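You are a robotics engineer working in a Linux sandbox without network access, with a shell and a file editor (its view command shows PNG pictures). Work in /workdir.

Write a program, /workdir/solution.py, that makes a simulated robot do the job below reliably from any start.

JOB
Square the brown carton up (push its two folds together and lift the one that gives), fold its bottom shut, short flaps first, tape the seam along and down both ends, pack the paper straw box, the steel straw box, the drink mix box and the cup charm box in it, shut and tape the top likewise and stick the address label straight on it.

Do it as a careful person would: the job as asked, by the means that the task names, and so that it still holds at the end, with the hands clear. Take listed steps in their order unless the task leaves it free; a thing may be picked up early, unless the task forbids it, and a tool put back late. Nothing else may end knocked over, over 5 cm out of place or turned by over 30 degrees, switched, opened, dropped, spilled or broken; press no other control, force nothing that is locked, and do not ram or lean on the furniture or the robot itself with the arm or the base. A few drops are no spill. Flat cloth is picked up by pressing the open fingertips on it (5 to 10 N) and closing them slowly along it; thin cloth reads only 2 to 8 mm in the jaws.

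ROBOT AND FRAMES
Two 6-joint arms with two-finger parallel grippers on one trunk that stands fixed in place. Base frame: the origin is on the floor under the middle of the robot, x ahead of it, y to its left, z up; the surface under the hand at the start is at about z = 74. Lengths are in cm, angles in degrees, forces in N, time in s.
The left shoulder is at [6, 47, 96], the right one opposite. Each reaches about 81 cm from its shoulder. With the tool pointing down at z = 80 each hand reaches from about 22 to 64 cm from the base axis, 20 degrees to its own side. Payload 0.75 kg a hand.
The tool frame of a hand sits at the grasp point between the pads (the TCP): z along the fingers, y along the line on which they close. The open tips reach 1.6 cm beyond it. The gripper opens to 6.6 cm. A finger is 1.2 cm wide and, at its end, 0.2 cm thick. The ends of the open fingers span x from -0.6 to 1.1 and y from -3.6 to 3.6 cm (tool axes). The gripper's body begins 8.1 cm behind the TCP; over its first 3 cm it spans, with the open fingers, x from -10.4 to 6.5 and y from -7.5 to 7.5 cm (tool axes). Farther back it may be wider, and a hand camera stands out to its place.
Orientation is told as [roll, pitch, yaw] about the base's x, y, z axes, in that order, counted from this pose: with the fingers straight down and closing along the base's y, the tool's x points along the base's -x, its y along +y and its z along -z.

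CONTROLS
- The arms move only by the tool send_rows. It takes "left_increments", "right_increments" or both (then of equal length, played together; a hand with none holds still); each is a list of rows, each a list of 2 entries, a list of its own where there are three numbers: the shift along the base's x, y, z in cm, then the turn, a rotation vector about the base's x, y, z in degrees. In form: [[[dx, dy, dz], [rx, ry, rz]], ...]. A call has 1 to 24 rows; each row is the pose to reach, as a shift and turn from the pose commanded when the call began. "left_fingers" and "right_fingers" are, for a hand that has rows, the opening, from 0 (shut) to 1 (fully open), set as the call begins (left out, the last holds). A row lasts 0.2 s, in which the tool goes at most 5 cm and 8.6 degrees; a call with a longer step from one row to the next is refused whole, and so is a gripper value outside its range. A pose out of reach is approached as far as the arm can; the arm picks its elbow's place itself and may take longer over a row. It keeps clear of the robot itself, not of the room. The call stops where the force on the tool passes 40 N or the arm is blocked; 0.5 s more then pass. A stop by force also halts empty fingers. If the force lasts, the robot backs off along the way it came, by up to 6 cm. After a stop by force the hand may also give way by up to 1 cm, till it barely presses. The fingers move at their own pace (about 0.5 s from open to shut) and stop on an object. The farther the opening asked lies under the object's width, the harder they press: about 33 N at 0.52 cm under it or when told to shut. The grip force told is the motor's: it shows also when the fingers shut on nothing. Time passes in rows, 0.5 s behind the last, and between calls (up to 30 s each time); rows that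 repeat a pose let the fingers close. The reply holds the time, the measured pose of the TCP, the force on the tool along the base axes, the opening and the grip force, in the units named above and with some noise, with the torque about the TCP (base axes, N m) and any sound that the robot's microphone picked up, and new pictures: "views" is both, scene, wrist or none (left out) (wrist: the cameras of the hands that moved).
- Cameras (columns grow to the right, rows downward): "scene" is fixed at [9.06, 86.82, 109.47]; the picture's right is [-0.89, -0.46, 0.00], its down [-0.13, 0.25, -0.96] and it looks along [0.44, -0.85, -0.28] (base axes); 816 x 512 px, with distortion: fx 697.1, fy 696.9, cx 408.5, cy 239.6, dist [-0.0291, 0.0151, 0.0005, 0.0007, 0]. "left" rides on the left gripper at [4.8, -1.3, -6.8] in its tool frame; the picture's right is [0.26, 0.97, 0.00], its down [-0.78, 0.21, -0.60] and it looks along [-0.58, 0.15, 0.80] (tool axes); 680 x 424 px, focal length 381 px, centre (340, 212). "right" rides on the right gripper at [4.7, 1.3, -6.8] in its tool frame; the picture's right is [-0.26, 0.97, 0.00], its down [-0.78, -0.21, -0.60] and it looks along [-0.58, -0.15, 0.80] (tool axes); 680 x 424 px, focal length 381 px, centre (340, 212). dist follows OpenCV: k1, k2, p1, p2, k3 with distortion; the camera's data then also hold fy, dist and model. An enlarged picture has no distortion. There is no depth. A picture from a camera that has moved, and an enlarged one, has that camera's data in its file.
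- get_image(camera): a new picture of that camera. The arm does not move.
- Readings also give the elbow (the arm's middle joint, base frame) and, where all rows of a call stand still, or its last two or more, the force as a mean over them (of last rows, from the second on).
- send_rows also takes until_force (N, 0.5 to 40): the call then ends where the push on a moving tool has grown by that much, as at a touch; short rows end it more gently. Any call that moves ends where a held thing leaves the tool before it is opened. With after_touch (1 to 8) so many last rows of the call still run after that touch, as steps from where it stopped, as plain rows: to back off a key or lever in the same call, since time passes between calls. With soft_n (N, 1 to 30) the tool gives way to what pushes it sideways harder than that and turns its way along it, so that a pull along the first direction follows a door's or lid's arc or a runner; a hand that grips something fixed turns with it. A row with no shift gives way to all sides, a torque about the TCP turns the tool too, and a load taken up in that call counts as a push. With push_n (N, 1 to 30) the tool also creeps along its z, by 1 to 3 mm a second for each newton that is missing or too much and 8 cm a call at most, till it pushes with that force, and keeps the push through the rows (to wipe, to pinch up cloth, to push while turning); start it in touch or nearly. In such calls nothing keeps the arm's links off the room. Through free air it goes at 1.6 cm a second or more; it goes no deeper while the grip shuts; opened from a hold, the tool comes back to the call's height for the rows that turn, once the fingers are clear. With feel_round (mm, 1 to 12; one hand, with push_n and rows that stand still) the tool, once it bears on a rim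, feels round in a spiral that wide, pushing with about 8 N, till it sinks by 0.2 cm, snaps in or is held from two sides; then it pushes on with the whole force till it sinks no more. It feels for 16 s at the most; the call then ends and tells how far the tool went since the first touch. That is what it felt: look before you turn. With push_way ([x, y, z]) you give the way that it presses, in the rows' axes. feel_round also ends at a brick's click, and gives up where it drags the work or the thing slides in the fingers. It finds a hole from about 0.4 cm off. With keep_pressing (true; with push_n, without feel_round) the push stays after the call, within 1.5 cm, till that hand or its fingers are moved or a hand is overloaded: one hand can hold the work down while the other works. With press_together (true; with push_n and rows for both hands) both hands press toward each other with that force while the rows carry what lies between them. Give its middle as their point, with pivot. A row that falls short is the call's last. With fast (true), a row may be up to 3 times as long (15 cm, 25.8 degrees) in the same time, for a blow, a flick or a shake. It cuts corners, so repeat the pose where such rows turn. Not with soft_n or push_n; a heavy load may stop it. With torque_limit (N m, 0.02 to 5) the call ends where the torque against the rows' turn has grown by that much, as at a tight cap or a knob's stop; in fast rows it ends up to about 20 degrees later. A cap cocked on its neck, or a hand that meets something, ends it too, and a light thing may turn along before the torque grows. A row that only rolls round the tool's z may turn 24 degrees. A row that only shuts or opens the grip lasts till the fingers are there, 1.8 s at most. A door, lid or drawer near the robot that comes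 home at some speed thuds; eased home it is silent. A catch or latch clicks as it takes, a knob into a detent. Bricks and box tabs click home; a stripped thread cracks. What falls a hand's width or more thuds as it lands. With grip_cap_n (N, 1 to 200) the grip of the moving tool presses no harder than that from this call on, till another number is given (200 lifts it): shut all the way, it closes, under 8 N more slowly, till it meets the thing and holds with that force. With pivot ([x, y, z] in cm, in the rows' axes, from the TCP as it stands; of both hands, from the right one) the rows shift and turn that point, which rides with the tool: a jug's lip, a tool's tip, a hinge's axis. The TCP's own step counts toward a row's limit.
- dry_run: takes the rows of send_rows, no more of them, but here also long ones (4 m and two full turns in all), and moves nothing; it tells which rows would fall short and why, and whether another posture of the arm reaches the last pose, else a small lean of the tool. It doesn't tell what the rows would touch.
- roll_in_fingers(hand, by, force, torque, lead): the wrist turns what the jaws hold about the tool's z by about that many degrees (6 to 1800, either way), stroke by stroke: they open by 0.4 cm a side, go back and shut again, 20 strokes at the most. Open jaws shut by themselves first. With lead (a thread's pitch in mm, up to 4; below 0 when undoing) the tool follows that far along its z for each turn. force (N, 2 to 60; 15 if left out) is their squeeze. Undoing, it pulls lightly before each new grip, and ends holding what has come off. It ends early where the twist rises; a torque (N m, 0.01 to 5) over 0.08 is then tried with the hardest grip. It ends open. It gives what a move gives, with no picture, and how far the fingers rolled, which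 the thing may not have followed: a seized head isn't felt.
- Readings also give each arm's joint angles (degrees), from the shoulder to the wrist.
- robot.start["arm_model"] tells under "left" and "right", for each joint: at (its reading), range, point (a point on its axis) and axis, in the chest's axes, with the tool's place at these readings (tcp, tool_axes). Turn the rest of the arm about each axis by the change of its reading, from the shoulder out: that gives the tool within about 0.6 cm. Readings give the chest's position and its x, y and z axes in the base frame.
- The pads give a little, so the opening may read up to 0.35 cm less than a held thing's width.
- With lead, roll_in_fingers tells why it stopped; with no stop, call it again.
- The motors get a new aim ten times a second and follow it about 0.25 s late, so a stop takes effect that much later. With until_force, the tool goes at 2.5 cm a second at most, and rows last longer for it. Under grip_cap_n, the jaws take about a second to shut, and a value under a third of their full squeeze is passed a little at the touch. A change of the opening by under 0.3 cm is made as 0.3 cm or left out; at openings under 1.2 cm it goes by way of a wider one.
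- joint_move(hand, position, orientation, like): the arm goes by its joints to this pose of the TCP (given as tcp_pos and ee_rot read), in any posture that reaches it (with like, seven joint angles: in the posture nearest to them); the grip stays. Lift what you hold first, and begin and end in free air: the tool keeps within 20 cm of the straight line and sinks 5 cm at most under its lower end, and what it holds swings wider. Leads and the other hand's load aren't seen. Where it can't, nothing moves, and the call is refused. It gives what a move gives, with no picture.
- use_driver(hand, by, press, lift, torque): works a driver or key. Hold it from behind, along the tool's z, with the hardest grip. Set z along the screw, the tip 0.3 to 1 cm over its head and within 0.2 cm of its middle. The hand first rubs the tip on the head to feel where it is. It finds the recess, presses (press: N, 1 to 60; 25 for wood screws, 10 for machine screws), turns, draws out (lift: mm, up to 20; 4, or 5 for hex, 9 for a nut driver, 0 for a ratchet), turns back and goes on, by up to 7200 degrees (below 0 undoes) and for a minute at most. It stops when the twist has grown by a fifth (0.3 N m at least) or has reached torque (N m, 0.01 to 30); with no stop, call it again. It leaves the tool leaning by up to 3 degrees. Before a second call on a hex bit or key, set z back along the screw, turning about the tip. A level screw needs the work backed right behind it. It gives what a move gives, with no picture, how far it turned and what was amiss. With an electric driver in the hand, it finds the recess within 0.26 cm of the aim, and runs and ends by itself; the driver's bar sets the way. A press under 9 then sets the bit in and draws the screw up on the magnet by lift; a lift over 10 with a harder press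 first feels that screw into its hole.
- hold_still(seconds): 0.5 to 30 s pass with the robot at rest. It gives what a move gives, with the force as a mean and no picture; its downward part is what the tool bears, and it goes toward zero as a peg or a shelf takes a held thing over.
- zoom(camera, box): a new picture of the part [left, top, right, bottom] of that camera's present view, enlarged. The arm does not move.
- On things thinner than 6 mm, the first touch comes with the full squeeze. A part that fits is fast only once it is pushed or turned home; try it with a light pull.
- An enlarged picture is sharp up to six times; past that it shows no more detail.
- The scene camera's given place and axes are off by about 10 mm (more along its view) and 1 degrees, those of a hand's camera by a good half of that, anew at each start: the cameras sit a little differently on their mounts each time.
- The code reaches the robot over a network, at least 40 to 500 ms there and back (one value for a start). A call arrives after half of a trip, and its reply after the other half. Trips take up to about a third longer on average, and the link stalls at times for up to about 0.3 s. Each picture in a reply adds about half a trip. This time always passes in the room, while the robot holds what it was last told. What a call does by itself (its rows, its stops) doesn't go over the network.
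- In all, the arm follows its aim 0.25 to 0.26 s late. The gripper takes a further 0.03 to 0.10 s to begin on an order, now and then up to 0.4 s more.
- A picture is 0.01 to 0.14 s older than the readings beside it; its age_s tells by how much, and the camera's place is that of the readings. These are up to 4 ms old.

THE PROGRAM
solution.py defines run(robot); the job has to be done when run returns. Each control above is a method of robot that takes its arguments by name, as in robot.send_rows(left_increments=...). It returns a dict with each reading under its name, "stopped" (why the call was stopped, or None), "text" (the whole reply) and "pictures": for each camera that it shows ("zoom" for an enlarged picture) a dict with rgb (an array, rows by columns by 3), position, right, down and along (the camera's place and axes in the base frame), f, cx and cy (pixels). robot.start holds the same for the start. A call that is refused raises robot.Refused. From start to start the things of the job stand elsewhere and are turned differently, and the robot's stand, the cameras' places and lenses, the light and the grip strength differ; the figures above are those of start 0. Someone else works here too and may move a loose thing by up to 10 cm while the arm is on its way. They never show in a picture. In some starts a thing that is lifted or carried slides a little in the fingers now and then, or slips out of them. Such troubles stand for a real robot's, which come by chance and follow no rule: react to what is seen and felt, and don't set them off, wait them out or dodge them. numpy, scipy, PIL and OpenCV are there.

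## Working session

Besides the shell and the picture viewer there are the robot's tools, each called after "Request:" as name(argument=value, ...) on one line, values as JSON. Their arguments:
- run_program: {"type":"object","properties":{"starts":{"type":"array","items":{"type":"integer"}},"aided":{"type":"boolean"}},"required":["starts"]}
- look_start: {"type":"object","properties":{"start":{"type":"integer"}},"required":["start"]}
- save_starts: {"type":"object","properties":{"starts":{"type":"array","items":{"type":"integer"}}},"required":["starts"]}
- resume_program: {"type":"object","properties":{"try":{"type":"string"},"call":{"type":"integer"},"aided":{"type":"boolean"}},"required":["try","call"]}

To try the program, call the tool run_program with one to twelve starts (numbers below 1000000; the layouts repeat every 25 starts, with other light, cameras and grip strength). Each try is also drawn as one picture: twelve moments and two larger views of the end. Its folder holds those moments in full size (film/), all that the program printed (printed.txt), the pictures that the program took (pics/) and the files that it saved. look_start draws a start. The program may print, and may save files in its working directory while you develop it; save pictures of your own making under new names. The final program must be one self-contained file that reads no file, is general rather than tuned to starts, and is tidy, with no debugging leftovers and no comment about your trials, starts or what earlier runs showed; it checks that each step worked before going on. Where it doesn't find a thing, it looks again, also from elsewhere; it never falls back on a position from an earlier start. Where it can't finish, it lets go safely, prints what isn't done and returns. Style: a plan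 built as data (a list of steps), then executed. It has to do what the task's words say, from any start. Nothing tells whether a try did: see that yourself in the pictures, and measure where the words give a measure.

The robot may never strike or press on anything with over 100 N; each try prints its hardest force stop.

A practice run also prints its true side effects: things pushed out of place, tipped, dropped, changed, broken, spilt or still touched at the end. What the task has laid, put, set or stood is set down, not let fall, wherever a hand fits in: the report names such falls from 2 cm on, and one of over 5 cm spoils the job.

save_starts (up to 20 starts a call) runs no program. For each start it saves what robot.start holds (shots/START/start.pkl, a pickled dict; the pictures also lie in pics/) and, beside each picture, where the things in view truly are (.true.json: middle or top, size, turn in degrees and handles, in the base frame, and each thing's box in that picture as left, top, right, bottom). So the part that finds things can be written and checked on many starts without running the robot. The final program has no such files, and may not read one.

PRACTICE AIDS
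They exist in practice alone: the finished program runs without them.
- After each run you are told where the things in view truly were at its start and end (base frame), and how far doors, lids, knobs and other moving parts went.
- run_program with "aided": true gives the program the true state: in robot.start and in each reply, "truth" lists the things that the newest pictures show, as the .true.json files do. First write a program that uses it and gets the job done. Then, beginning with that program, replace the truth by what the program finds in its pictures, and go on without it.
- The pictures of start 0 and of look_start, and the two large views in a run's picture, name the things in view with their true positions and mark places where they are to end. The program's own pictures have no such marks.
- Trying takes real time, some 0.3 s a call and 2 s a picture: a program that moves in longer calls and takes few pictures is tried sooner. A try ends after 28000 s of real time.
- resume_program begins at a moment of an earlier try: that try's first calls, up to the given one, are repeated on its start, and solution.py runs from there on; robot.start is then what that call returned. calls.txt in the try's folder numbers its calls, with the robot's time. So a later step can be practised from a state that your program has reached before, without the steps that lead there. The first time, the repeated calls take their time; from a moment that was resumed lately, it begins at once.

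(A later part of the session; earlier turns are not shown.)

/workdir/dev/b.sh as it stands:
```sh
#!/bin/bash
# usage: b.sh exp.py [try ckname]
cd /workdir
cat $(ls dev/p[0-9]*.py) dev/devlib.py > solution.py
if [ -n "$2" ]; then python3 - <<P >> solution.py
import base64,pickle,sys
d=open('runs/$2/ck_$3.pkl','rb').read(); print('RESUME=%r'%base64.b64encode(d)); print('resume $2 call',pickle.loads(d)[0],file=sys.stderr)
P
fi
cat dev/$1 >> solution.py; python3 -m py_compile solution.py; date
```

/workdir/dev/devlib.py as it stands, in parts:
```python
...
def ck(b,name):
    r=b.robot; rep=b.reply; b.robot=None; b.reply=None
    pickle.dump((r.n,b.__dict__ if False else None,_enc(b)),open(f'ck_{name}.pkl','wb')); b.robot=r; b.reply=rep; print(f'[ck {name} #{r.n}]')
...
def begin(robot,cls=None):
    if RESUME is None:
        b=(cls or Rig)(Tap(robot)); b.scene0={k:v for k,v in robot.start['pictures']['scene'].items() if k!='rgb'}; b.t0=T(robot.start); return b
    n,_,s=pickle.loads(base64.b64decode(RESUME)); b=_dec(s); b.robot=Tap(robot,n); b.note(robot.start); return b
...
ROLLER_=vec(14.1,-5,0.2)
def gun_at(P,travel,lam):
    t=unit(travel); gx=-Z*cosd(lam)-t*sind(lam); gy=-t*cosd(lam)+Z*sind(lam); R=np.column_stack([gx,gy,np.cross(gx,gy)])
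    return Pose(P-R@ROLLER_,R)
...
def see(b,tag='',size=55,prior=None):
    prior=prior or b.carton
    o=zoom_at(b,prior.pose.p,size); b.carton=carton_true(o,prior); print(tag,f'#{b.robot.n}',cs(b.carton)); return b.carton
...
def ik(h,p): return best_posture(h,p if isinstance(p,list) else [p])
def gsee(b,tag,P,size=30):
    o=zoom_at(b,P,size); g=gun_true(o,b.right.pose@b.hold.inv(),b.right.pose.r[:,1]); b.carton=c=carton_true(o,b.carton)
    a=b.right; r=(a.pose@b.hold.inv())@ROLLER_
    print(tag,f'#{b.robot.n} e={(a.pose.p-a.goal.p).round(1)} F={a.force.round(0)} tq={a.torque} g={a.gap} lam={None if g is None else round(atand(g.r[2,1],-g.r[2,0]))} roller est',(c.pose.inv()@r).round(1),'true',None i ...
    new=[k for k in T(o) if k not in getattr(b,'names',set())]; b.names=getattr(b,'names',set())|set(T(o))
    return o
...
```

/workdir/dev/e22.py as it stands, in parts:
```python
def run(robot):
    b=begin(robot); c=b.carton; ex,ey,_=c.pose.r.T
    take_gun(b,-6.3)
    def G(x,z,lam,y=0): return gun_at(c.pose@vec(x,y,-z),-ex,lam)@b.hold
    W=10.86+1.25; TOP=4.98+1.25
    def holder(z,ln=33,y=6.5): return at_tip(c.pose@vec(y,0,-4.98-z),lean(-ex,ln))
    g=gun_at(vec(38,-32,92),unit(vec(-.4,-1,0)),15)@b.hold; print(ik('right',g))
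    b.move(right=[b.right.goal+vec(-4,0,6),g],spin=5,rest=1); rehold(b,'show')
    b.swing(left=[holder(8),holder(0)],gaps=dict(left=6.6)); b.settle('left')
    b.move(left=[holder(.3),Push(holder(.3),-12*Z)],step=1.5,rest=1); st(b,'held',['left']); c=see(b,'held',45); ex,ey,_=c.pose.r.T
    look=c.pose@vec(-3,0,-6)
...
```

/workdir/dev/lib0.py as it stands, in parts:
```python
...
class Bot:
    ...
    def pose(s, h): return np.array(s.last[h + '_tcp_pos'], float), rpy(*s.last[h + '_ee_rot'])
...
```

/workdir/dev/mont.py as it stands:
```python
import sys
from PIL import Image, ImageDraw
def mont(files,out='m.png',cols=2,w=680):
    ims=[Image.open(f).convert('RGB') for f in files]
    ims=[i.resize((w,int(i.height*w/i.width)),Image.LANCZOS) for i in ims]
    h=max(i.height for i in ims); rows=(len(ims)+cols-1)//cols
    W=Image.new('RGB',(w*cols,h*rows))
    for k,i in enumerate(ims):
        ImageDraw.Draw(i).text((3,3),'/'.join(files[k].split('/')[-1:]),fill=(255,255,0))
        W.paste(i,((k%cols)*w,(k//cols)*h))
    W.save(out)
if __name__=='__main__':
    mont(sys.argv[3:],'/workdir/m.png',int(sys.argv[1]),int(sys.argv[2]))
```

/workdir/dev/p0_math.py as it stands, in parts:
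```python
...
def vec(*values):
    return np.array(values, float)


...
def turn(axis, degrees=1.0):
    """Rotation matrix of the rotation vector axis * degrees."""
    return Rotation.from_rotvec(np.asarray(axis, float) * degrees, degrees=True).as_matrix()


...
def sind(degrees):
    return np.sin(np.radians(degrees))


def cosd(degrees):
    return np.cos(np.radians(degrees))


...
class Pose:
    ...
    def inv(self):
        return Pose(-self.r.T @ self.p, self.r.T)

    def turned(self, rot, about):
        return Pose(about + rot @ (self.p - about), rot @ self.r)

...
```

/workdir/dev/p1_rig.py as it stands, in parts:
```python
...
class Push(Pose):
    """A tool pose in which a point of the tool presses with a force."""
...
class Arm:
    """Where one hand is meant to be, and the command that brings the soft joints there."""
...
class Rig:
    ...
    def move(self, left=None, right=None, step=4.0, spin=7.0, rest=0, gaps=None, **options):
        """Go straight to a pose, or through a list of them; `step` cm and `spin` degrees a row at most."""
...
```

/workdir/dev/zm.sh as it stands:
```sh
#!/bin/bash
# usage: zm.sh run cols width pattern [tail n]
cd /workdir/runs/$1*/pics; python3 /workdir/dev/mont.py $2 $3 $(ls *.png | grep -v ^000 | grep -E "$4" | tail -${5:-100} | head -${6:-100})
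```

```bash
cd /workdir; head -16 runs/047_start0/printed.txt | cut -c1-250; dev/zm.sh 047 3 500 "zoom" 100 6
```

```text
shut #100 | r p=[ 44.4 -46.2  76.5] e=[-0.1  0.1 -0.1] er=[-0.  0. -0.] F=[3. 1. 4.] g=2.17
up tcp in gun [-7.54 -1.84 -0.61] beta 59.6 tooly [ 0.02  1.   -0.02] roller [ 58.68 -49.13  85.48] gx [ 0.49  0.03 -0.87] F [13.   -0.24 -1.86] g 2.17 8 C=[33.0, -5.6, 85.9] yaw=-88.0 tilt=90
pitch tcp in gun [-7.54 -1.5  -0.68] beta 59.9 tooly [-0.02  1.   -0.03] roller [ 68.31 -50.44  98.38] gx [ 0.94 -0.01 -0.33] F [10.65 -1.29 -1.72] g 2.17 8 C=[33.0, -5.6, 85.9] yaw=-88.0 tilt=90
(array([  8.11,   5.59,  74.39,  30.04, 117.65,  33.65]), np.float64(8.349341745468791))
show tcp in gun [-7.24 -2.01 -0.33] beta 63.1 tooly [ 0.02  1.   -0.01] roller [ 36.86 -30.4   92.66] gx [ 0.05  0.29 -0.95] F [-11.1  -2.3 -10.7] g 2.17 7 C=[33.0, -5.6, 85.9] yaw=-88.0 tilt=90
held #109 | l p=[40.1  1.3 92.9] e=[ 0.2 -0.4  0.4] er=[-1. -0. -0.] F=[ 5. -5. 15.] g=6.53
held #110 p=[40.  -5.7 85.9] ex=[-0.04  1.   -0.  ] ez=[ 0. -0. -1.] open=87 bot(f,l,b,r)=[90, 90, 88, 90] top=[2, 0, 1, -1] err=0.1
   >> #111 right hand out of reach, approached as far as the arm can: row 5 (row 5: joint 5 at its end (1 is at the shoulder); short by 0.4 cm and 1.0 degrees)
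   >> #112 right hand out of reach, approached as far as the arm can: row 1 (row 1: joint 5 at its end (1 is at the shoulder); short by 2.0 cm and 4.0 degrees)
   >> #113 right hand out of reach, approached as far as the arm can: row 1 (row 1: joint 5 at its end (1 is at the shoulder); short by 0.5 cm and 3.0 degrees)
near tcp in gun [-7.08 -1.87 -0.36] beta 62.3 tooly [ 0.03  1.   -0.02] roller [ 39.97 -22.37  96.17] gx [ 0.01  0.49 -0.87] F [-12.7  -4.  -11.2] g 2.17 0 C=[32.7, -5.6, 85.9] yaw=-88.0 tilt=90
near #118 e=[ -0.1 -17.1  -0. ] F=[2. 1. 2.] tq=[-0.29  0.19 -0.05] g=2.17 lam=29 roller est [-15.7  -0.5  -8.2] true [-15.7  -0.3  -8.2] p=[39.9 -5.7 85.9] ex=[-0.04 f [90, 90, 3, 1]
press #120 e=[  1.1 -16.7  -0.3] F=[-3. -1. -3.] tq=[-0.18 -0.02 -0.12] g=2.17 lam=28 roller est [-15.7   0.8  -5.8] true [-15.6   0.8  -5.7] p=[39.9 -5.7 85.9] ex=[-0.03 f [90, 90, 3, 1]
rolled #122 e=[  1.7 -16.5   1.7] F=[17.  3.  2.] tq=[-0.21 -0.02 -0.17] g=2.17 lam=31 roller est [-22.2   2.6  -8.3] true [-22.3   2.8  -8.3] p=[39.9 -5.7 85.9] ex=[-0.03 f [90, 90, 3, 1]
   >> #123 right hand out of reach, approached as far as the arm can: row 1 (row 1: joint 5 at its end (1 is at the shoulder); short by 1.1 cm and 1.0 degrees)
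off #125 p=[39.8 -5.6 85.9] ex=[-0.04  1.   -0.  ] ez=[ 0. -0. -1.] open=87 bot(f,l,b,r)=[53, 89, 53, 89] top=[3, 0, 1, -1] err=0.1
```

View /workdir/m.png

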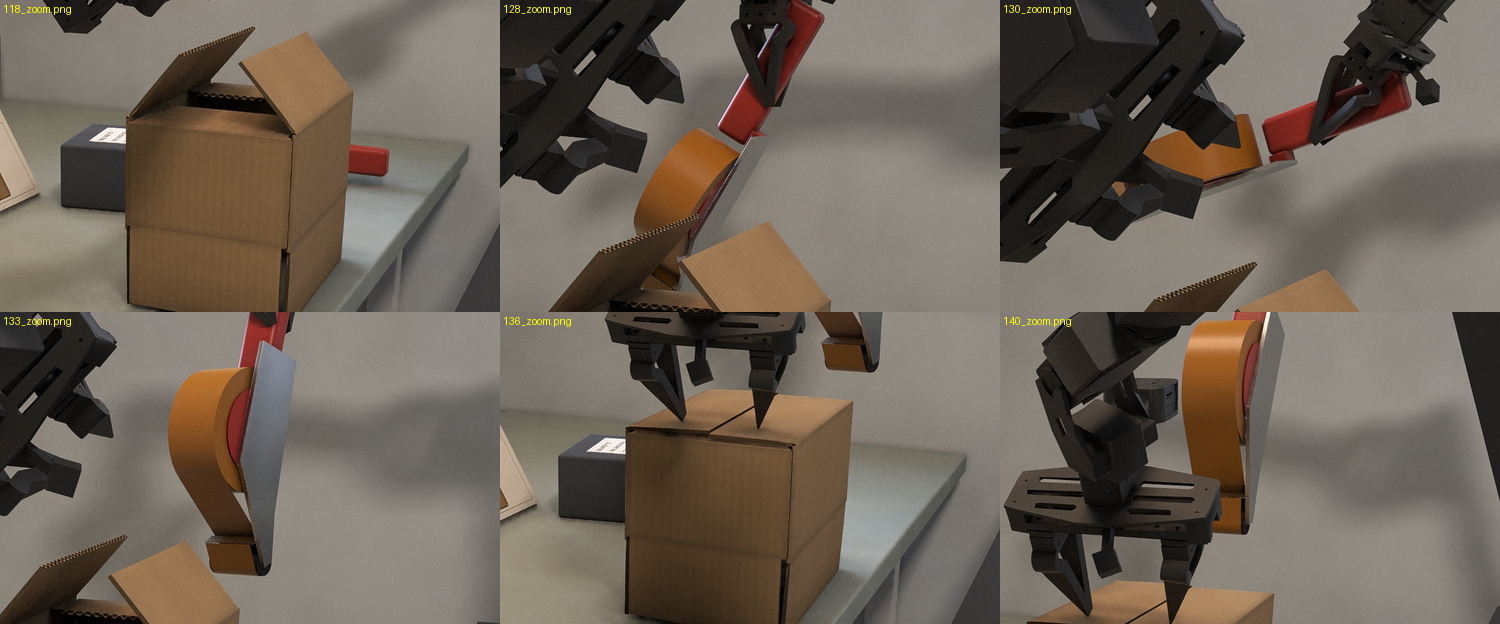

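```bash
cd /workdir
sed -i 's/take_gun(b,-6.3)/take_gun(b,-7.7); assert b.hold.r[2,2]>-.1/' dev/e22.py; dev/b.sh e22.py 035_start0 long
```

```text
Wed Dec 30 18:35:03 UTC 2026resume 035_start0 call 95
```

Request:
resume_program(try="035_start0", call=95, aided=true)

```text
start 0: the program ran to its end; ended at 265 s after 57 calls; force stops 0; side effects: parcel front bottom is still touched; parcel gun is still touched; picture: runs/048_start0/film.png
truly, at the start (base frame, cm): brown carton middle [49.2, 4.8, 74.2], turned -95.0 degrees; paper straw box middle [52.5, 44.5, 76.0], turned -4.0 degrees; brown carton inside top [45.0, 5.1, 81.3], turned -95.0 degrees; steel straw box middle [52.0, 37.3, 75.6], turned -4.0 degrees; drink mix box middle [56.7, 29.6, 76.2], turned -4.0 degrees; cup charm box middle [46.3, 30.3, 75.9], turned -4.0 degrees; address label middle [59.3, -26.8, 81.5], turned -80.0 degrees; brown carton back bottom flap middle [39.7, -8.4, 75.1], turned to 0.0 degrees (shut 90.0, open 0.0); brown carton right bottom flap middle [39.8, -12.0, 74.4], turned to -0.0 degrees (shut 90.0, open 0.0); brown carton front bottom flap middle [40.8, 5.5, 74.2], turned to 0.0 degrees (shut 90.0, open 0.0); brown carton left bottom flap middle [41.5, 9.0, 74.8], turned to 0.0 degrees (shut 90.0, open 0.0); white goods tray middle [52.0, 37.2, 74.6], turned -94.0 degrees; brown carton back wall middle [48.0, -9.1, 75.1], turned to 178.0 degrees (shut 90.0, open 0.0); brown carton left wall middle [49.5, 8.3, 74.8], turned to 2.0 degrees (shut 90.0, open 0.0); brown carton back top flap middle [56.4, -9.9, 75.1], turned to 0.0 degrees (shut 90.0, open 0.0); brown carton front top flap middle [57.5, 4.1, 74.2], turned to 0.0 degrees (shut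 90.0, open 0.0)
truly, at the end (base frame, cm): brown carton middle [32.4, -18.9, 85.9], turned -90.0 degrees; paper straw box middle [52.5, 44.5, 76.0], turned -4.0 degrees; brown carton inside top [39.5, -18.8, 90.1], turned -90.0 degrees; steel straw box middle [52.0, 37.3, 75.6], turned -4.0 degrees; drink mix box middle [56.7, 29.6, 76.2], turned -4.0 degrees; cup charm box middle [46.3, 30.3, 75.9], turned -4.0 degrees; address label middle [59.3, -26.8, 81.5], turned -80.0 degrees; brown carton front bottom flap middle [35.9, -18.9, 90.7], turned to 89.9 degrees (shut 90.0, open 0.0); brown carton left bottom flap middle [39.3, -12.0, 90.3], turned to 89.7 degrees (shut 90.0, open 0.0); brown carton left wall middle [39.5, -8.5, 85.9], turned to 87.2 degrees (shut 90.0, open 0.0); red tape gun middle [38.0, -3.4, 101.8], turned 94.0 degrees; brown carton back bottom flap middle [43.1, -19.5, 90.7], turned to 89.9 degrees (shut 90.0, open 0.0); brown carton right bottom flap middle [39.7, -26.3, 90.3], turned to 89.7 degrees (shut 90.0, open 0.0); brown carton front top flap middle [32.4, -18.9, 77.5], turned to 0.9 degrees (shut 90.0, open 0.0); brown carton back wall middle [46.7, -19.5, 85.9], turned to 92.8 degrees (shut 90.0, open 0.0); brown carton left top flap middle [39.5, -8.5, 77.9], turned to 0.0 degrees (shut 90.0, open 0.0)
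truly, parts that move: brown carton back bottom flap turns from 90 (shut) to 0 (open) degrees: 0 at the start, 0 to 90.3 on the way, 89.9 at the end; brown carton right bottom flap turns from 90 (shut) to 0 (open) degrees: -0 at the start, -0 to 90.3 on the way, 89.7 at the end; brown carton front bottom flap turns from 90 (shut) to 0 (open) degrees: 0 at the start, 0 to 90.4 on the way, 89.9 at the end; brown carton left bottom flap turns from 90 (shut) to 0 (open) degrees: 0 at the start, 0 to 90.1 on the way, 89.7 at the end; brown carton back wall turns from 90 (shut) to 0 (open) degrees: 178 at the start, 92.7 to 178 on the way, 92.8 at the end; brown carton left wall turns from 90 (shut) to 0 (open) degrees: 2 at the start, 2 to 87.3 on the way, 87.2 at the end; brown carton back top flap turns from 90 (shut) to 0 (open) degrees: 0 at the start, 0 to 3.7 on the way, 1 at the end; brown carton front top flap turns from 90 (shut) to 0 (open) degrees: 0 at the start, 0 to 2.7 on the way, 0.9 at the end
 e=[-0.8  0.1 -0.2] F=[ 4. -8. 13.] tq=[-0.88  0.18 -0.4 ] g=2.26 lam=21 roller est [-0.9 -1.7 -5.5] true [-2.9 -0.2 -6.3] p=[40.4 -4.9 85.9] ex=[-0.02 f [90, 90, 3, 4]
   >> #121 heard: rip
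rolled #122 e=[-3.2  3.  -1.5] F=[6. 8. 4.] tq=[ 0.22 -0.12 -0.13] g=2.17 lam=28 roller est [-5.9 -5.4 -4.2] true [-5.2  0.9 -6.5] p=[40.4 -4.9 85.9] ex=[-0.02 f [90, 90, 3, 4]
   >> #123 heard: snap
off #125 p=[39.9 -5.1 85.9] ex=[-0.04  1.    0.  ] ez=[ 0.  0. -1.] open=87 bot(f,l,b,r)=[90, 90, 90, 90] top=[3, 0, 4, -1] err=0.1
pushed #129 p=[ 39.7 -18.2  85.9] ex=[-0.03  1.    0.  ] ez=[ 0.  0. -1.] open=87 bot(f,l,b,r)=[90, 90, 90, 90] top=[1, 0, 1, -1] err=0.1
held #135 | l p=[ 33.  -13.   92.7] e=[-0.  -0.   0.1] er=[ 0. -0.  0.] F=[-3. 12. 17.] g=0.0
near tcp in gun [-8.16 -1.67 -1.23] beta 100.8 tooly [ 0.01  1.   -0.03] roller [43.72 -3.89 88.51] gx [ 0.21  0.23 -0.95] F [ 9.8 15.8  3.5] g 2.17  C=[32.6, -18.1, 85.9] yaw=-88.0 tilt=90
near #142 e=[-0.1  0.1  0.1] F=[-10. -12. -12.] tq=[-0.15  0.02  0.1 ] g=2.17 lam=10 roller est [13.3 -0.1 -1.1] true [13.5  0.  -1.3] p=[ 39.7 -18.2  85.9] ex=[-0 f [90, 90, 0, 1]
[ck wall #142]
(array([52.43, 23.47, 51.93, -2.17, 90.21, 49.21]), 25.0) [12.06 -5.07 -0.4 ]
0 #144 e=[ 0.   0.2 -0.4] F=[12. 17.  4.] tq=[-0.35  0.07 -0.11] g=2.17 lam=10 roller est [12.2 -0.2 -0.6] true [12.3  0.  -0.8] p=[ 39.8 -18.2  85.9] ex=[-0 f [90, 90, 0, 1]
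(array([53.21, 25.88, 47.74, -4.2 , 94.33, 49.24]), 25.0) [10.85 -5.07 -0.41]
3 #146 e=[-0.5  0.4  0.2] F=[ -9. -13. -12.] tq=[ 0.59  0.05 -0.01] g=2.17 lam=9 roller est [11.4 -0.5 -1.2] true [12.1 -0.3 -1.3] p=[ 39.8 -18.2  85.9] ex=[-0 f [90, 90, 0, 1]
(array([53.97, 28.53, 43.14, -6.23, 98.64, 49.02]), 25.0) [ 9.64 -5.07 -0.48]
6 #148 e=[-0.5  0.3  0.2] F=[-11. -13. -14.] tq=[ 0.67  0.06 -0.05] g=2.21 lam=9 roller est [10.2 -0.5 -1.2] true [12.2 -0.4 -1.2] p=[ 39.8 -18.2  85.9] ex=[-0 f [90, 90, 0, 1]
(array([ 54.71,  31.52,  37.93,  -8.29, 103.21,  48.52]), np.float64(21.93381238162143)) [ 8.44 -5.07 -0.61]
   >> #149 heard: rip
9 #150 e=[-0.8  0.7  0.2] F=[-10. -10. -14.] tq=[ 1.45 -0.14  0.02] g=2.26 lam=8 roller est [ 9.6 -0.8 -1.3] true [12.1 -0.7 -1.3] p=[ 39.8 -18.3  85.9] ex=[-0 f [90, 90, 0, 1]
(array([ 55.43,  35.07,  31.67, -10.46, 108.25,  47.65]), np.float64(15.667123164507082)) [ 7.24 -5.07 -0.8 ]
12 #152 e=[-1.   0.9  0.3] F=[ -9. -10. -15.] tq=[ 1.96 -0.2   0.07] g=2.26 lam=5 roller est [ 9.7 -0.9 -1.6] true [12.1 -0.9 -1.4] p=[ 39.5 -19.2  85.9] ex=[-0 f [90, 90, 1, 1]
```

```bash
cd /workdir; head -14 runs/048_start0/printed.txt | cut -c1-250; dev/zm.sh 048 4 450 "zoom" 100 16
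```

```text
shut #100 | r p=[ 43.  -46.1  76.5] e=[-0.2  0.1 -0.1] er=[-0.  0.  0.] F=[2. 1. 5.] g=2.17
up tcp in gun [-9.16 -1.89 -0.82] beta 75.1 tooly [ 0.04  1.   -0.02] roller [ 52.8  -48.83  82.54] gx [ 0.23  0.04 -0.97] F [ 2.56 -0.11 -8.51] g 2.17 8 C=[33.0, -5.6, 85.9] yaw=-88.0 tilt=90
pitch tcp in gun [-9.27 -1.55 -1.52] beta 110.2 tooly [ 0.02  1.   -0.02] roller [ 56.64 -49.87  84.72] gx [ 0.35  0.01 -0.94] F [10.74 -1.52 -1.49] g 2.17 8 C=[33.0, -5.6, 85.9] yaw=-88.0 tilt=90
(array([ 28.14, -20.48,  96.11,  -6.69,  80.75,  50.73]), 25.0)
show tcp in gun [-9.36 -1.99 -1.21] beta 113.0 tooly [ 0.01  1.   -0.03] roller [ 36.84 -31.22  92.1 ] gx [ 0.05  0.25 -0.97] F [ -5.7  -4.5 -11.6] g 2.17 8 C=[33.0, -5.6, 85.9] yaw=-88.0 tilt=90
held #109 | l p=[40.2  1.4 93. ] e=[ 0.2 -0.3  0.4] er=[-1. -0. -0.] F=[ 5. -6. 16.] g=6.54
held #110 p=[39.9 -5.7 85.9] ex=[-0.04  1.   -0.  ] ez=[ 0. -0. -1.] open=87 bot(f,l,b,r)=[89, 90, 88, 90] top=[3, 0, 1, -1] err=0.1
near tcp in gun [-9.02 -1.84 -1.31] beta 113.7 tooly [ 0.    1.   -0.02] roller [40.89 -8.03 95.39] gx [-0.01  0.41 -0.91] F [ 2.9 -7.8  3.6] g 2.17 0 C=[33.0, -5.3, 86.1] yaw=-88.0 tilt=90
near #118 e=[ 0.5 -0.6  0. ] F=[  2. -19.   4.] tq=[-0.32 -0.36 -0.25] g=2.26 lam=20 roller est [-1.7  0.1 -7.2] true [-4.   0.3 -7.6] p=[40.5 -5.1 86.4] ex=[-0.04 f [90, 90, 3, 4]
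   >> #119 heard: rip
press #120 e=[-0.8  0.1 -0.2] F=[ 4. -8. 13.] tq=[-0.88  0.18 -0.4 ] g=2.26 lam=21 roller est [-0.9 -1.7 -5.5] true [-2.9 -0.2 -6.3] p=[40.4 -4.9 85.9] ex=[-0.02 f [90, 90, 3, 4]
   >> #121 heard: rip
rolled #122 e=[-3.2  3.  -1.5] F=[6. 8. 4.] tq=[ 0.22 -0.12 -0.13] g=2.17 lam=28 roller est [-5.9 -5.4 -4.2] true [-5.2  0.9 -6.5] p=[40.4 -4.9 85.9] ex=[-0.02 f [90, 90, 3, 4]
   >> #123 heard: snap
```

View /workdir/m.png

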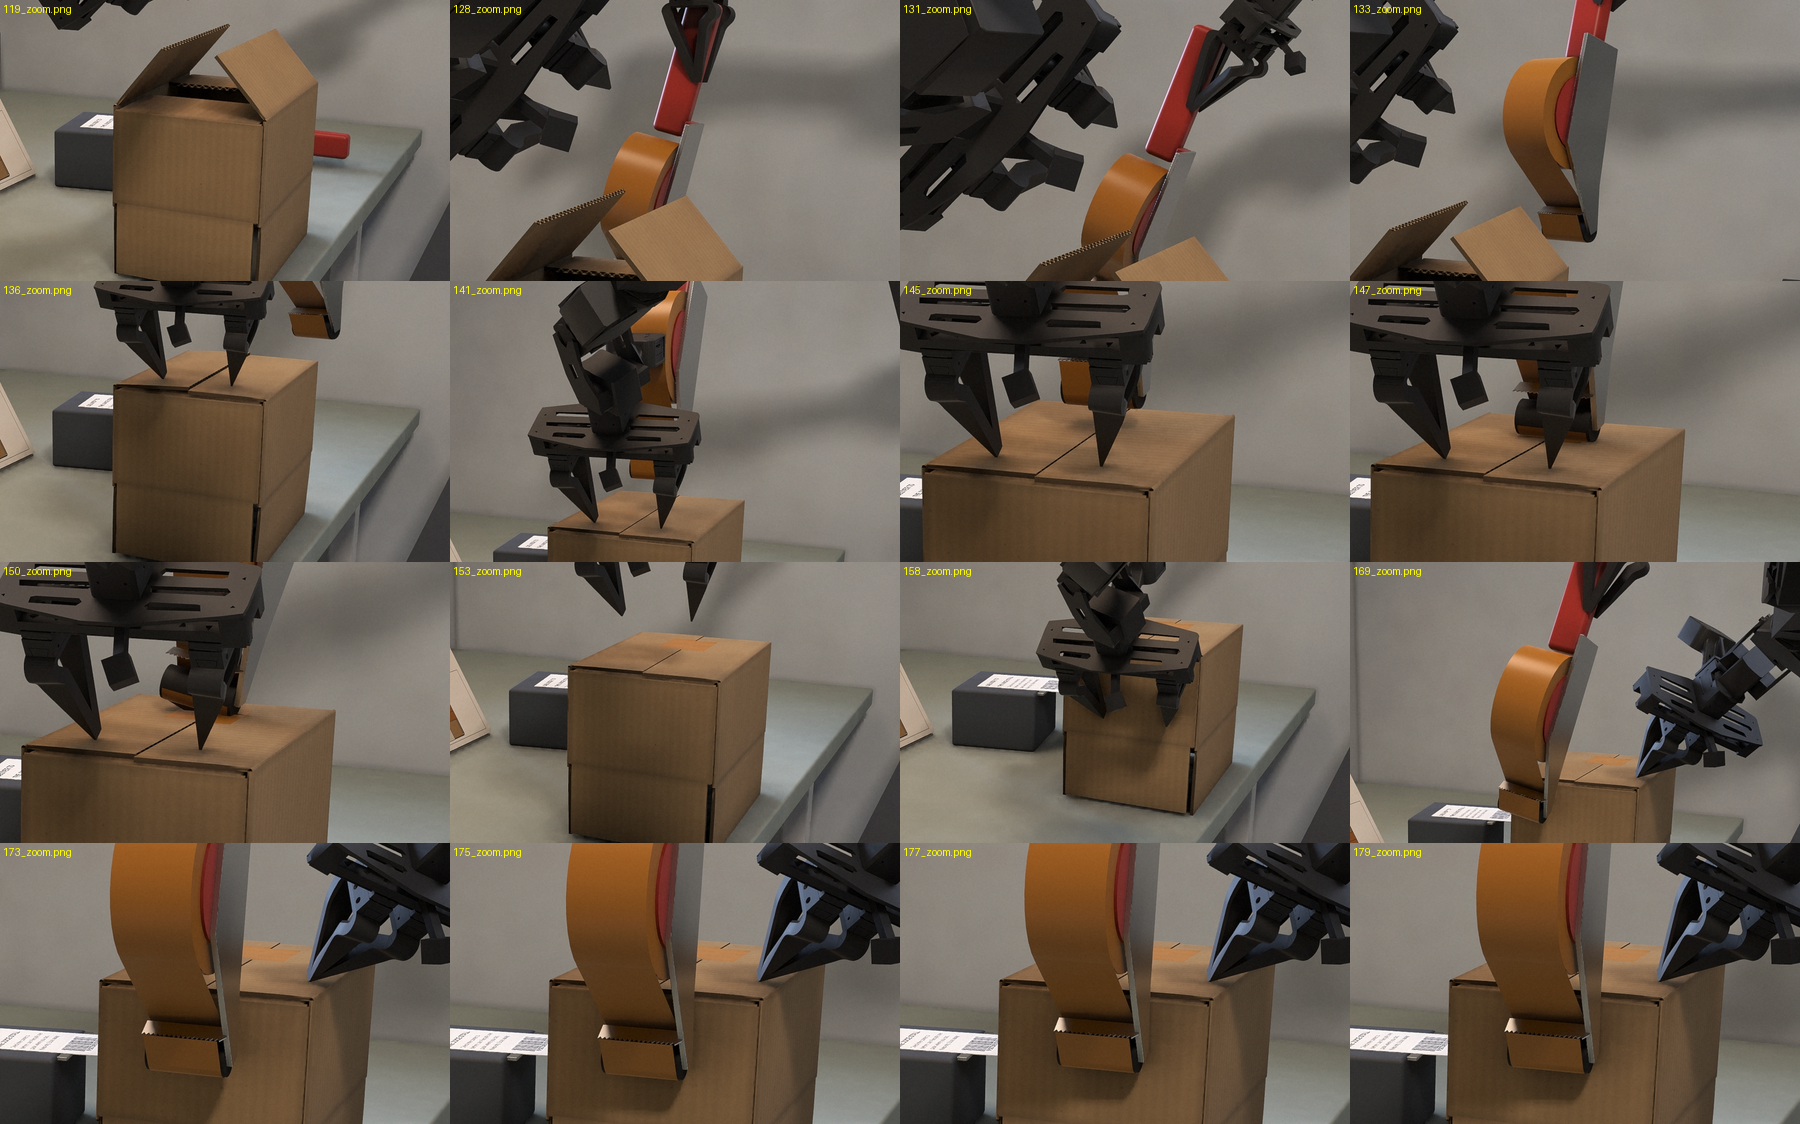

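```bash
cd /workdir
cat >> dev/devlib.py <<'E'
def rolling(b,G,force):
    """tool goal for actual gun pose G with the roller pressing with force"""
    tool=G@b.hold; gz=G.r[:,2]
    tq=(np.cross(G@ROLLER_-tool.p,-force)+np.cross(G@vec(3.1,0,0)-tool.p,-4.9*Z))@gz/100
    flex=np.sign(tq)*np.interp(abs(tq),[.3,.8,1.5],[0,5.5,6.3])
    return Push(tool.turned(turn(gz,-flex),tool.p),force,b.hold.inv()@ROLLER_)
E
cat > dev/e23.py <<'E'
def run(robot):
    b=begin(robot); c=b.carton; ex,ey,_=c.pose.r.T
    top=c.pose@vec(0,0,-4.98)
    def at(x,z,psi,lam,F,off=0):
        n=ex*cosd(psi)+Z*sind(psi)
        return rolling(b,gun_at(top+x*ex+z*Z+(1.25+off)*n,-ex,lam),-F*n)
    E=10.86
    b.move(left=Push(b.left.goal,-23*Z),rest=1)
    way=[(E,-4.3,0,8,0),(E,-4.3,0,8,6),(E,-2.3,0,8,6),(E,-.5,0,10,6),(E,0,45,13,6),(E,0,90,16,7),(9,0,90,20,7),(6,0,90,25,7),(3,0,90,30,7),(0,0,90,35,7),(-3,0,90,42,7),(-6,0,90,50,7),(-9,0,90,55,7),
         (-E,0,90,60,7),(-E,0,135,62,7),(-E,-.5,180,65,7),(-E,-2.5,180,65,7),(-E,-5,180,65,7)]
    for w in way:
        g=at(*w); b.move(right=g,step=.6,spin=2,rest=1); gsee(b,f'{w} m{ik("right",g)[1]:.0f}',c.pose@vec(w[0]*.7,0,-5),30)
    ck(b,'down')
    for lam in (55,45,35,25):
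        b.move(right=at(-E,-5,180,lam,4),step=1,spin=3,rest=1); print(lam)
        if 'snap' in b.reply['text']: break
    b.move(right=at(-E,-5,180,lam,0,3),step=1); b.move(right=at(-E,8,180,40,0,8),step=2)
    b.move(left=[b.left.goal+0*Z,b.left.goal+vec(-3,12,8)],step=2,rest=1); see(b,'end',35)
E
dev/b.sh e23.py 048_start0 wall
```

```text
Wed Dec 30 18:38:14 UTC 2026resume 048_start0 call 142
```

Request:
resume_program(try="048_start0", call=142, aided=true)

```text
start 0: the program ran to its end; ended at 315 s after 45 calls; force stops 0; side effects: parcel gun is still touched; picture: runs/049_start0/film.png
truly, at the start (base frame, cm): brown carton middle [49.2, 4.8, 74.2], turned -95.0 degrees; paper straw box middle [52.5, 44.5, 76.0], turned -4.0 degrees; brown carton inside top [45.0, 5.1, 81.3], turned -95.0 degrees; steel straw box middle [52.0, 37.3, 75.6], turned -4.0 degrees; drink mix box middle [56.7, 29.6, 76.2], turned -4.0 degrees; cup charm box middle [46.3, 30.3, 75.9], turned -4.0 degrees; address label middle [59.3, -26.8, 81.5], turned -80.0 degrees; brown carton back bottom flap middle [39.7, -8.4, 75.1], turned to 0.0 degrees (shut 90.0, open 0.0); brown carton right bottom flap middle [39.8, -12.0, 74.4], turned to -0.0 degrees (shut 90.0, open 0.0); brown carton front bottom flap middle [40.8, 5.5, 74.2], turned to 0.0 degrees (shut 90.0, open 0.0); brown carton left bottom flap middle [41.5, 9.0, 74.8], turned to 0.0 degrees (shut 90.0, open 0.0); white goods tray middle [52.0, 37.2, 74.6], turned -94.0 degrees; brown carton back wall middle [48.0, -9.1, 75.1], turned to 178.0 degrees (shut 90.0, open 0.0); brown carton left wall middle [49.5, 8.3, 74.8], turned to 2.0 degrees (shut 90.0, open 0.0); brown carton back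 top flap middle [56.4, -9.9, 75.1], turned to 0.0 degrees (shut 90.0, open 0.0); brown carton front top flap middle [57.5, 4.1, 74.2], turned to 0.0 degrees (shut 90.0, open 0.0)
truly, at the end (base frame, cm): brown carton middle [32.6, -18.2, 85.9], turned -88.0 degrees; paper straw box middle [52.5, 44.5, 76.0], turned -4.0 degrees; brown carton inside top [39.7, -17.9, 90.1], turned -88.0 degrees; steel straw box middle [52.0, 37.3, 75.6], turned -4.0 degrees; drink mix box middle [56.7, 29.6, 76.2], turned -4.0 degrees; cup charm box middle [46.3, 30.3, 75.9], turned -4.0 degrees; address label middle [59.3, -26.8, 81.5], turned -80.0 degrees; red tape gun middle [40.3, -43.0, 113.4], turned 93.0 degrees; brown carton left bottom flap middle [39.4, -11.1, 90.3], turned to 90.0 degrees (shut 90.0, open 0.0); brown carton left wall middle [39.4, -7.6, 85.9], turned to 87.2 degrees (shut 90.0, open 0.0); brown carton front bottom flap middle [36.1, -18.0, 90.7], turned to 90.3 degrees (shut 90.0, open 0.0); brown carton back bottom flap middle [43.4, -18.5, 90.7], turned to 90.3 degrees (shut 90.0, open 0.0); brown carton left top flap middle [39.4, -7.6, 77.9], turned to 0.0 degrees (shut 90.0, open 0.0); brown carton back wall middle [46.9, -18.3, 85.9], turned to 92.8 degrees (shut 90.0, open 0.0); brown carton right bottom flap middle [40.1, -25.4, 90.3], turned to 90.0 degrees (shut 90.0, open 0.0); brown carton front top flap middle [32.6, -18.2, 77.5], turned to 0.6 degrees (shut 90.0, open 0.0)
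truly, parts that move: brown carton back bottom flap turns from 90 (shut) to 0 (open) degrees: 0 at the start, 0 to 90.3 on the way, 90.3 at the end; brown carton right bottom flap turns from 90 (shut) to 0 (open) degrees: -0 at the start, -0 to 90.3 on the way, 90 at the end; brown carton front bottom flap turns from 90 (shut) to 0 (open) degrees: 0 at the start, 0 to 90.4 on the way, 90.3 at the end; brown carton left bottom flap turns from 90 (shut) to 0 (open) degrees: 0 at the start, 0 to 90.1 on the way, 90 at the end; brown carton back wall turns from 90 (shut) to 0 (open) degrees: 178 at the start, 92.7 to 178 on the way, 92.8 at the end; brown carton left wall turns from 90 (shut) to 0 (open) degrees: 2 at the start, 2 to 87.3 on the way, 87.2 at the end; brown carton back top flap turns from 90 (shut) to 0 (open) degrees: 0 at the start, 0 to 3.7 on the way, 1 at the end; brown carton front top flap turns from 90 (shut) to 0 (open) degrees: 0 at the start, 0 to 2.7 on the way, 0.6 at the end
, 25, 7) m25 #159 e=[-0.4  0.2 -0.4] F=[8. 7. 4.] tq=[-0.07  0.2  -0.08] g=2.17 lam=27 roller est [ 5.9 -0.7 -5.7] true [ 7.1 -1.6 -6.3] p=[ 39.8 -18.3  85.9] ex=[-0 f [90, 90, 0, 1]
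(3, 0, 90, 30, 7) m25 #161 e=[-0.3  0.1 -0.5] F=[8. 5. 4.] tq=[-0.23  0.27 -0.04] g=2.17 lam=31 roller est [ 2.7 -0.7 -5.5] true [ 3.9 -1.5 -6.3] p=[ 39.8 -18.3  85.9] ex=[-0 f [90, 90, 0, 1]
(0, 0, 90, 35, 7) m25 #163 e=[-0.3 -0.1 -0.5] F=[7. 5. 1.] tq=[-0.17 -0.13 -0.2 ] g=2.17 lam=35 roller est [-0.7 -0.7 -5.4] true [ 0.3 -1.3 -6.2] p=[ 39.8 -18.3  85.9] ex=[-0 f [90, 90, 0, 1]
(-3, 0, 90, 42, 7) m25 #165 e=[-0.3 -0.1 -0.4] F=[8. 2. 2.] tq=[-0.22 -0.08 -0.21] g=2.17 lam=41 roller est [-4.1 -0.7 -5.2] true [-3.1 -0.8 -6.2] p=[ 39.8 -18.3  85.9] ex=[-0 f [90, 90, 0, 1]
   >> #166 heard: rip
(-6, 0, 90, 50, 7) m25 #167 e=[-0.2  0.1 -0.4] F=[-1.  2.  3.] tq=[ 0.27 -0.02 -0.16] g=2.17 lam=49 roller est [-7.  -0.4 -4.9] true [-6.2 -0.1 -6.1] p=[ 39.8 -18.3  85.9] ex=[-0 f [90, 90, 0, 1]
   >> #168 heard: rip
(-9, 0, 90, 55, 7) m25 #169 e=[-0.3  0.3 -0.4] F=[-4.  3.  1.] tq=[ 0.44  0.06 -0.13] g=2.17 lam=54 roller est [-9.9 -0.7 -4.6] true [-9.1  0.1 -6.2] p=[ 39.8 -18.3  85.9] ex=[-0 f [90, 90, 0, 1]
(-10.86, 0, 90, 60, 7) m25 #171 e=[-0.3 -0.3 -0.9] F=[-4.  3. -3.] tq=[-0.26  0.09 -0.1 ] g=2.21 lam=51 roller est [-12.7  -0.8  -3.5] true [-13.6   0.3  -3.5] p=[ 39.8 -18.3  85.9] ex=[-0 f [90, 90, 0, 1]
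(-10.86, 0, 135, 62, 7) m25 #173 e=[-0.4  0.3 -0.6] F=[ 2.  0. -2.] tq=[-0.72  0.16 -0.15] g=2.21 lam=59 roller est [-11.5  -1.2  -5.1] true [-12.4   0.   -5.1] p=[ 39.8 -18.3  85.9] ex=[-0 f [90, 90, 0, 1]
(-10.86, -0.5, 180, 65, 7) m25 #175 e=[-0.5  0.7  0.2] F=[ 0.  1. -1.] tq=[-0.7   0.21 -0.13] g=2.21 lam=69 roller est [-9.8 -1.1 -7.3] true [-10.8   0.3  -7.1] p=[ 39.8 -18.3  85.9] ex=[-0 f [90, 90, 0, 1]
(-10.86, -2.5, 180, 65, 7) m25 #177 e=[-0.4  0.6  0.5] F=[ 1. -1.  2.] tq=[0.18 0.13 0.04] g=2.17 lam=72 roller est [-9.9 -0.9 -5.7] true [-10.4   0.4  -6. ] p=[ 39.8 -18.3  85.9] ex=[-0 f [90, 90, 0, 1]
(-10.86, -5, 180, 65, 7) m25 #179 e=[-0.4  0.8  0.7] F=[ 2. -1.  4.] tq=[ 0.59  0.12 -0.06] g=2.22 lam=78 roller est [-9.6 -0.8 -3.6] true [-9.6  0.7 -6.1] p=[ 39.8 -18.3  85.9] ex=[-0 f [90, 90, 0, 1]
[ck down #179]
   >> #180 heard: rip
55
45
   >> #182 heard: rip
35
   >> #183 heard: rip
25
   >> #184 heard: rip
   >> #185 heard: rip, snap
end #187 p=[ 39.8 -18.3  85.9] ex=[-0.03  1.   -0.  ] ez=[ 0. -0. -1.] open=87 bot(f,l,b,r)=[90, 90, 90, 90] top=[1, 0, 1, -1] err=0.1
```

```bash
cd /workdir; sed -e 's/ex=.*//' -e 's/roller est//' runs/049_start0/printed.txt | cut -c1-200; cd runs/049_start0/pics; python3 /workdir/dev/mont.py 4 450 $(ls *zoom.png | sed -n '3p;5p;6p;7p;8p;12p;19p;20p')
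```

```text
(10.86, -4.3, 0, 8, 0) m25 #145 e=[-0.1  0.1  0.1] F=[ -9. -15. -12.] tq=[-0.04 -0.06  0.14] g=2.17 lam=8  [12.3 -0.1 -0.8] true [12.4 -1.2 -0.9] p=[ 39.8 -18.2  85.9] 
(10.86, -4.3, 0, 8, 6) m21 #147 e=[-0.6  0.1  0.1] F=[-11. -11. -15.] tq=[ 1.46 -0.12 -0.08] g=2.26 lam=8  [ 9.6 -0.6 -0.9] true [12.2 -1.6 -0.8] p=[ 39.8 -18.3  85.9] 
(10.86, -2.3, 0, 8, 6) m9 #149 e=[-0.7  0.2 -0. ] F=[ -8.  -7. -12.] tq=[ 1.48  0.01 -0.06] g=2.26 lam=8  [ 9.7 -0.8 -2.8] true [12.1 -1.8 -2.7] p=[ 39.8 -18.3  85.9] 
(10.86, -0.5, 0, 10, 6) m7 #151 e=[-0.8  0.2  0.2] F=[-1.  5. -9.] tq=[ 1.11 -0.21 -0.19] g=2.26 lam=10  [ 9.7 -0.8 -4.8] true [12.1 -1.6 -4.7] p=[ 39.8 -18.3  85.9] 
(10.86, 0, 45, 13, 6) m18 #153 e=[-0.4  0.  -0.4] F=[ 9. 15.  5.] tq=[ 0.44 -0.05 -0.22] g=2.25 lam=12  [ 9.1 -0.7 -5.4] true [11.5 -1.5 -5.5] p=[ 39.8 -18.3  85.9] 
(10.86, 0, 90, 16, 7) m25 #155 e=[-0.2  0.3 -1. ] F=[12. 14.  6.] tq=[-0.21  0.09 -0.15] g=2.17 lam=17  [10.7 -0.7 -5.1] true [11.5 -1.4 -5.3] p=[ 39.8 -18.3  85.9] 
(9, 0, 90, 20, 7) m25 #157 e=[-0.5  0.6 -0.4] F=[ 9. 12.  6.] tq=[ 0.3   0.12 -0.08] g=2.17 lam=23  [ 9.5 -0.8 -5.8] true [10.8 -1.5 -6.2] p=[ 39.8 -18.3  85.9] 
(6, 0, 90, 25, 7) m25 #159 e=[-0.4  0.2 -0.4] F=[8. 7. 4.] tq=[-0.07  0.2  -0.08] g=2.17 lam=27  [ 5.9 -0.7 -5.7] true [ 7.1 -1.6 -6.3] p=[ 39.8 -18.3  85.9] 
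(3, 0, 90, 30, 7) m25 #161 e=[-0.3  0.1 -0.5] F=[8. 5. 4.] tq=[-0.23  0.27 -0.04] g=2.17 lam=31  [ 2.7 -0.7 -5.5] true [ 3.9 -1.5 -6.3] p=[ 39.8 -18.3  85.9] 
(0, 0, 90, 35, 7) m25 #163 e=[-0.3 -0.1 -0.5] F=[7. 5. 1.] tq=[-0.17 -0.13 -0.2 ] g=2.17 lam=35  [-0.7 -0.7 -5.4] true [ 0.3 -1.3 -6.2] p=[ 39.8 -18.3  85.9] 
(-3, 0, 90, 42, 7) m25 #165 e=[-0.3 -0.1 -0.4] F=[8. 2. 2.] tq=[-0.22 -0.08 -0.21] g=2.17 lam=41  [-4.1 -0.7 -5.2] true [-3.1 -0.8 -6.2] p=[ 39.8 -18.3  85.9] 
   >> #166 heard: rip
(-6, 0, 90, 50, 7) m25 #167 e=[-0.2  0.1 -0.4] F=[-1.  2.  3.] tq=[ 0.27 -0.02 -0.16] g=2.17 lam=49  [-7.  -0.4 -4.9] true [-6.2 -0.1 -6.1] p=[ 39.8 -18.3  85.9] 
   >> #168 heard: rip
(-9, 0, 90, 55, 7) m25 #169 e=[-0.3  0.3 -0.4] F=[-4.  3.  1.] tq=[ 0.44  0.06 -0.13] g=2.17 lam=54  [-9.9 -0.7 -4.6] true [-9.1  0.1 -6.2] p=[ 39.8 -18.3  85.9] 
(-10.86, 0, 90, 60, 7) m25 #171 e=[-0.3 -0.3 -0.9] F=[-4.  3. -3.] tq=[-0.26  0.09 -0.1 ] g=2.21 lam=51  [-12.7  -0.8  -3.5] true [-13.6   0.3  -3.5] p=[ 39.8 -18.3  85.9] 
(-10.86, 0, 135, 62, 7) m25 #173 e=[-0.4  0.3 -0.6] F=[ 2.  0. -2.] tq=[-0.72  0.16 -0.15] g=2.21 lam=59  [-11.5  -1.2  -5.1] true [-12.4   0.   -5.1] p=[ 39.8 -18.3  85.9] 
(-10.86, -0.5, 180, 65, 7) m25 #175 e=[-0.5  0.7  0.2] F=[ 0.  1. -1.] tq=[-0.7   0.21 -0.13] g=2.21 lam=69  [-9.8 -1.1 -7.3] true [-10.8   0.3  -7.1] p=[ 39.8 -18.3  85.9] 
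(-10.86, -2.5, 180, 65, 7) m25 #177 e=[-0.4  0.6  0.5] F=[ 1. -1.  2.] tq=[0.18 0.13 0.04] g=2.17 lam=72  [-9.9 -0.9 -5.7] true [-10.4   0.4  -6. ] p=[ 39.8 -18.3  85.9] 
(-10.86, -5, 180, 65, 7) m25 #179 e=[-0.4  0.8  0.7] F=[ 2. -1.  4.] tq=[ 0.59  0.12 -0.06] g=2.22 lam=78  [-9.6 -0.8 -3.6] true [-9.6  0.7 -6.1] p=[ 39.8 -18.3  85.9] 
[ck down #179]
   >> #180 heard: rip
55
45
   >> #182 heard: rip
35
   >> #183 heard: rip
25
   >> #184 heard: rip
   >> #185 heard: rip, snap
end #187 p=[ 39.8 -18.3  85.9] 
```

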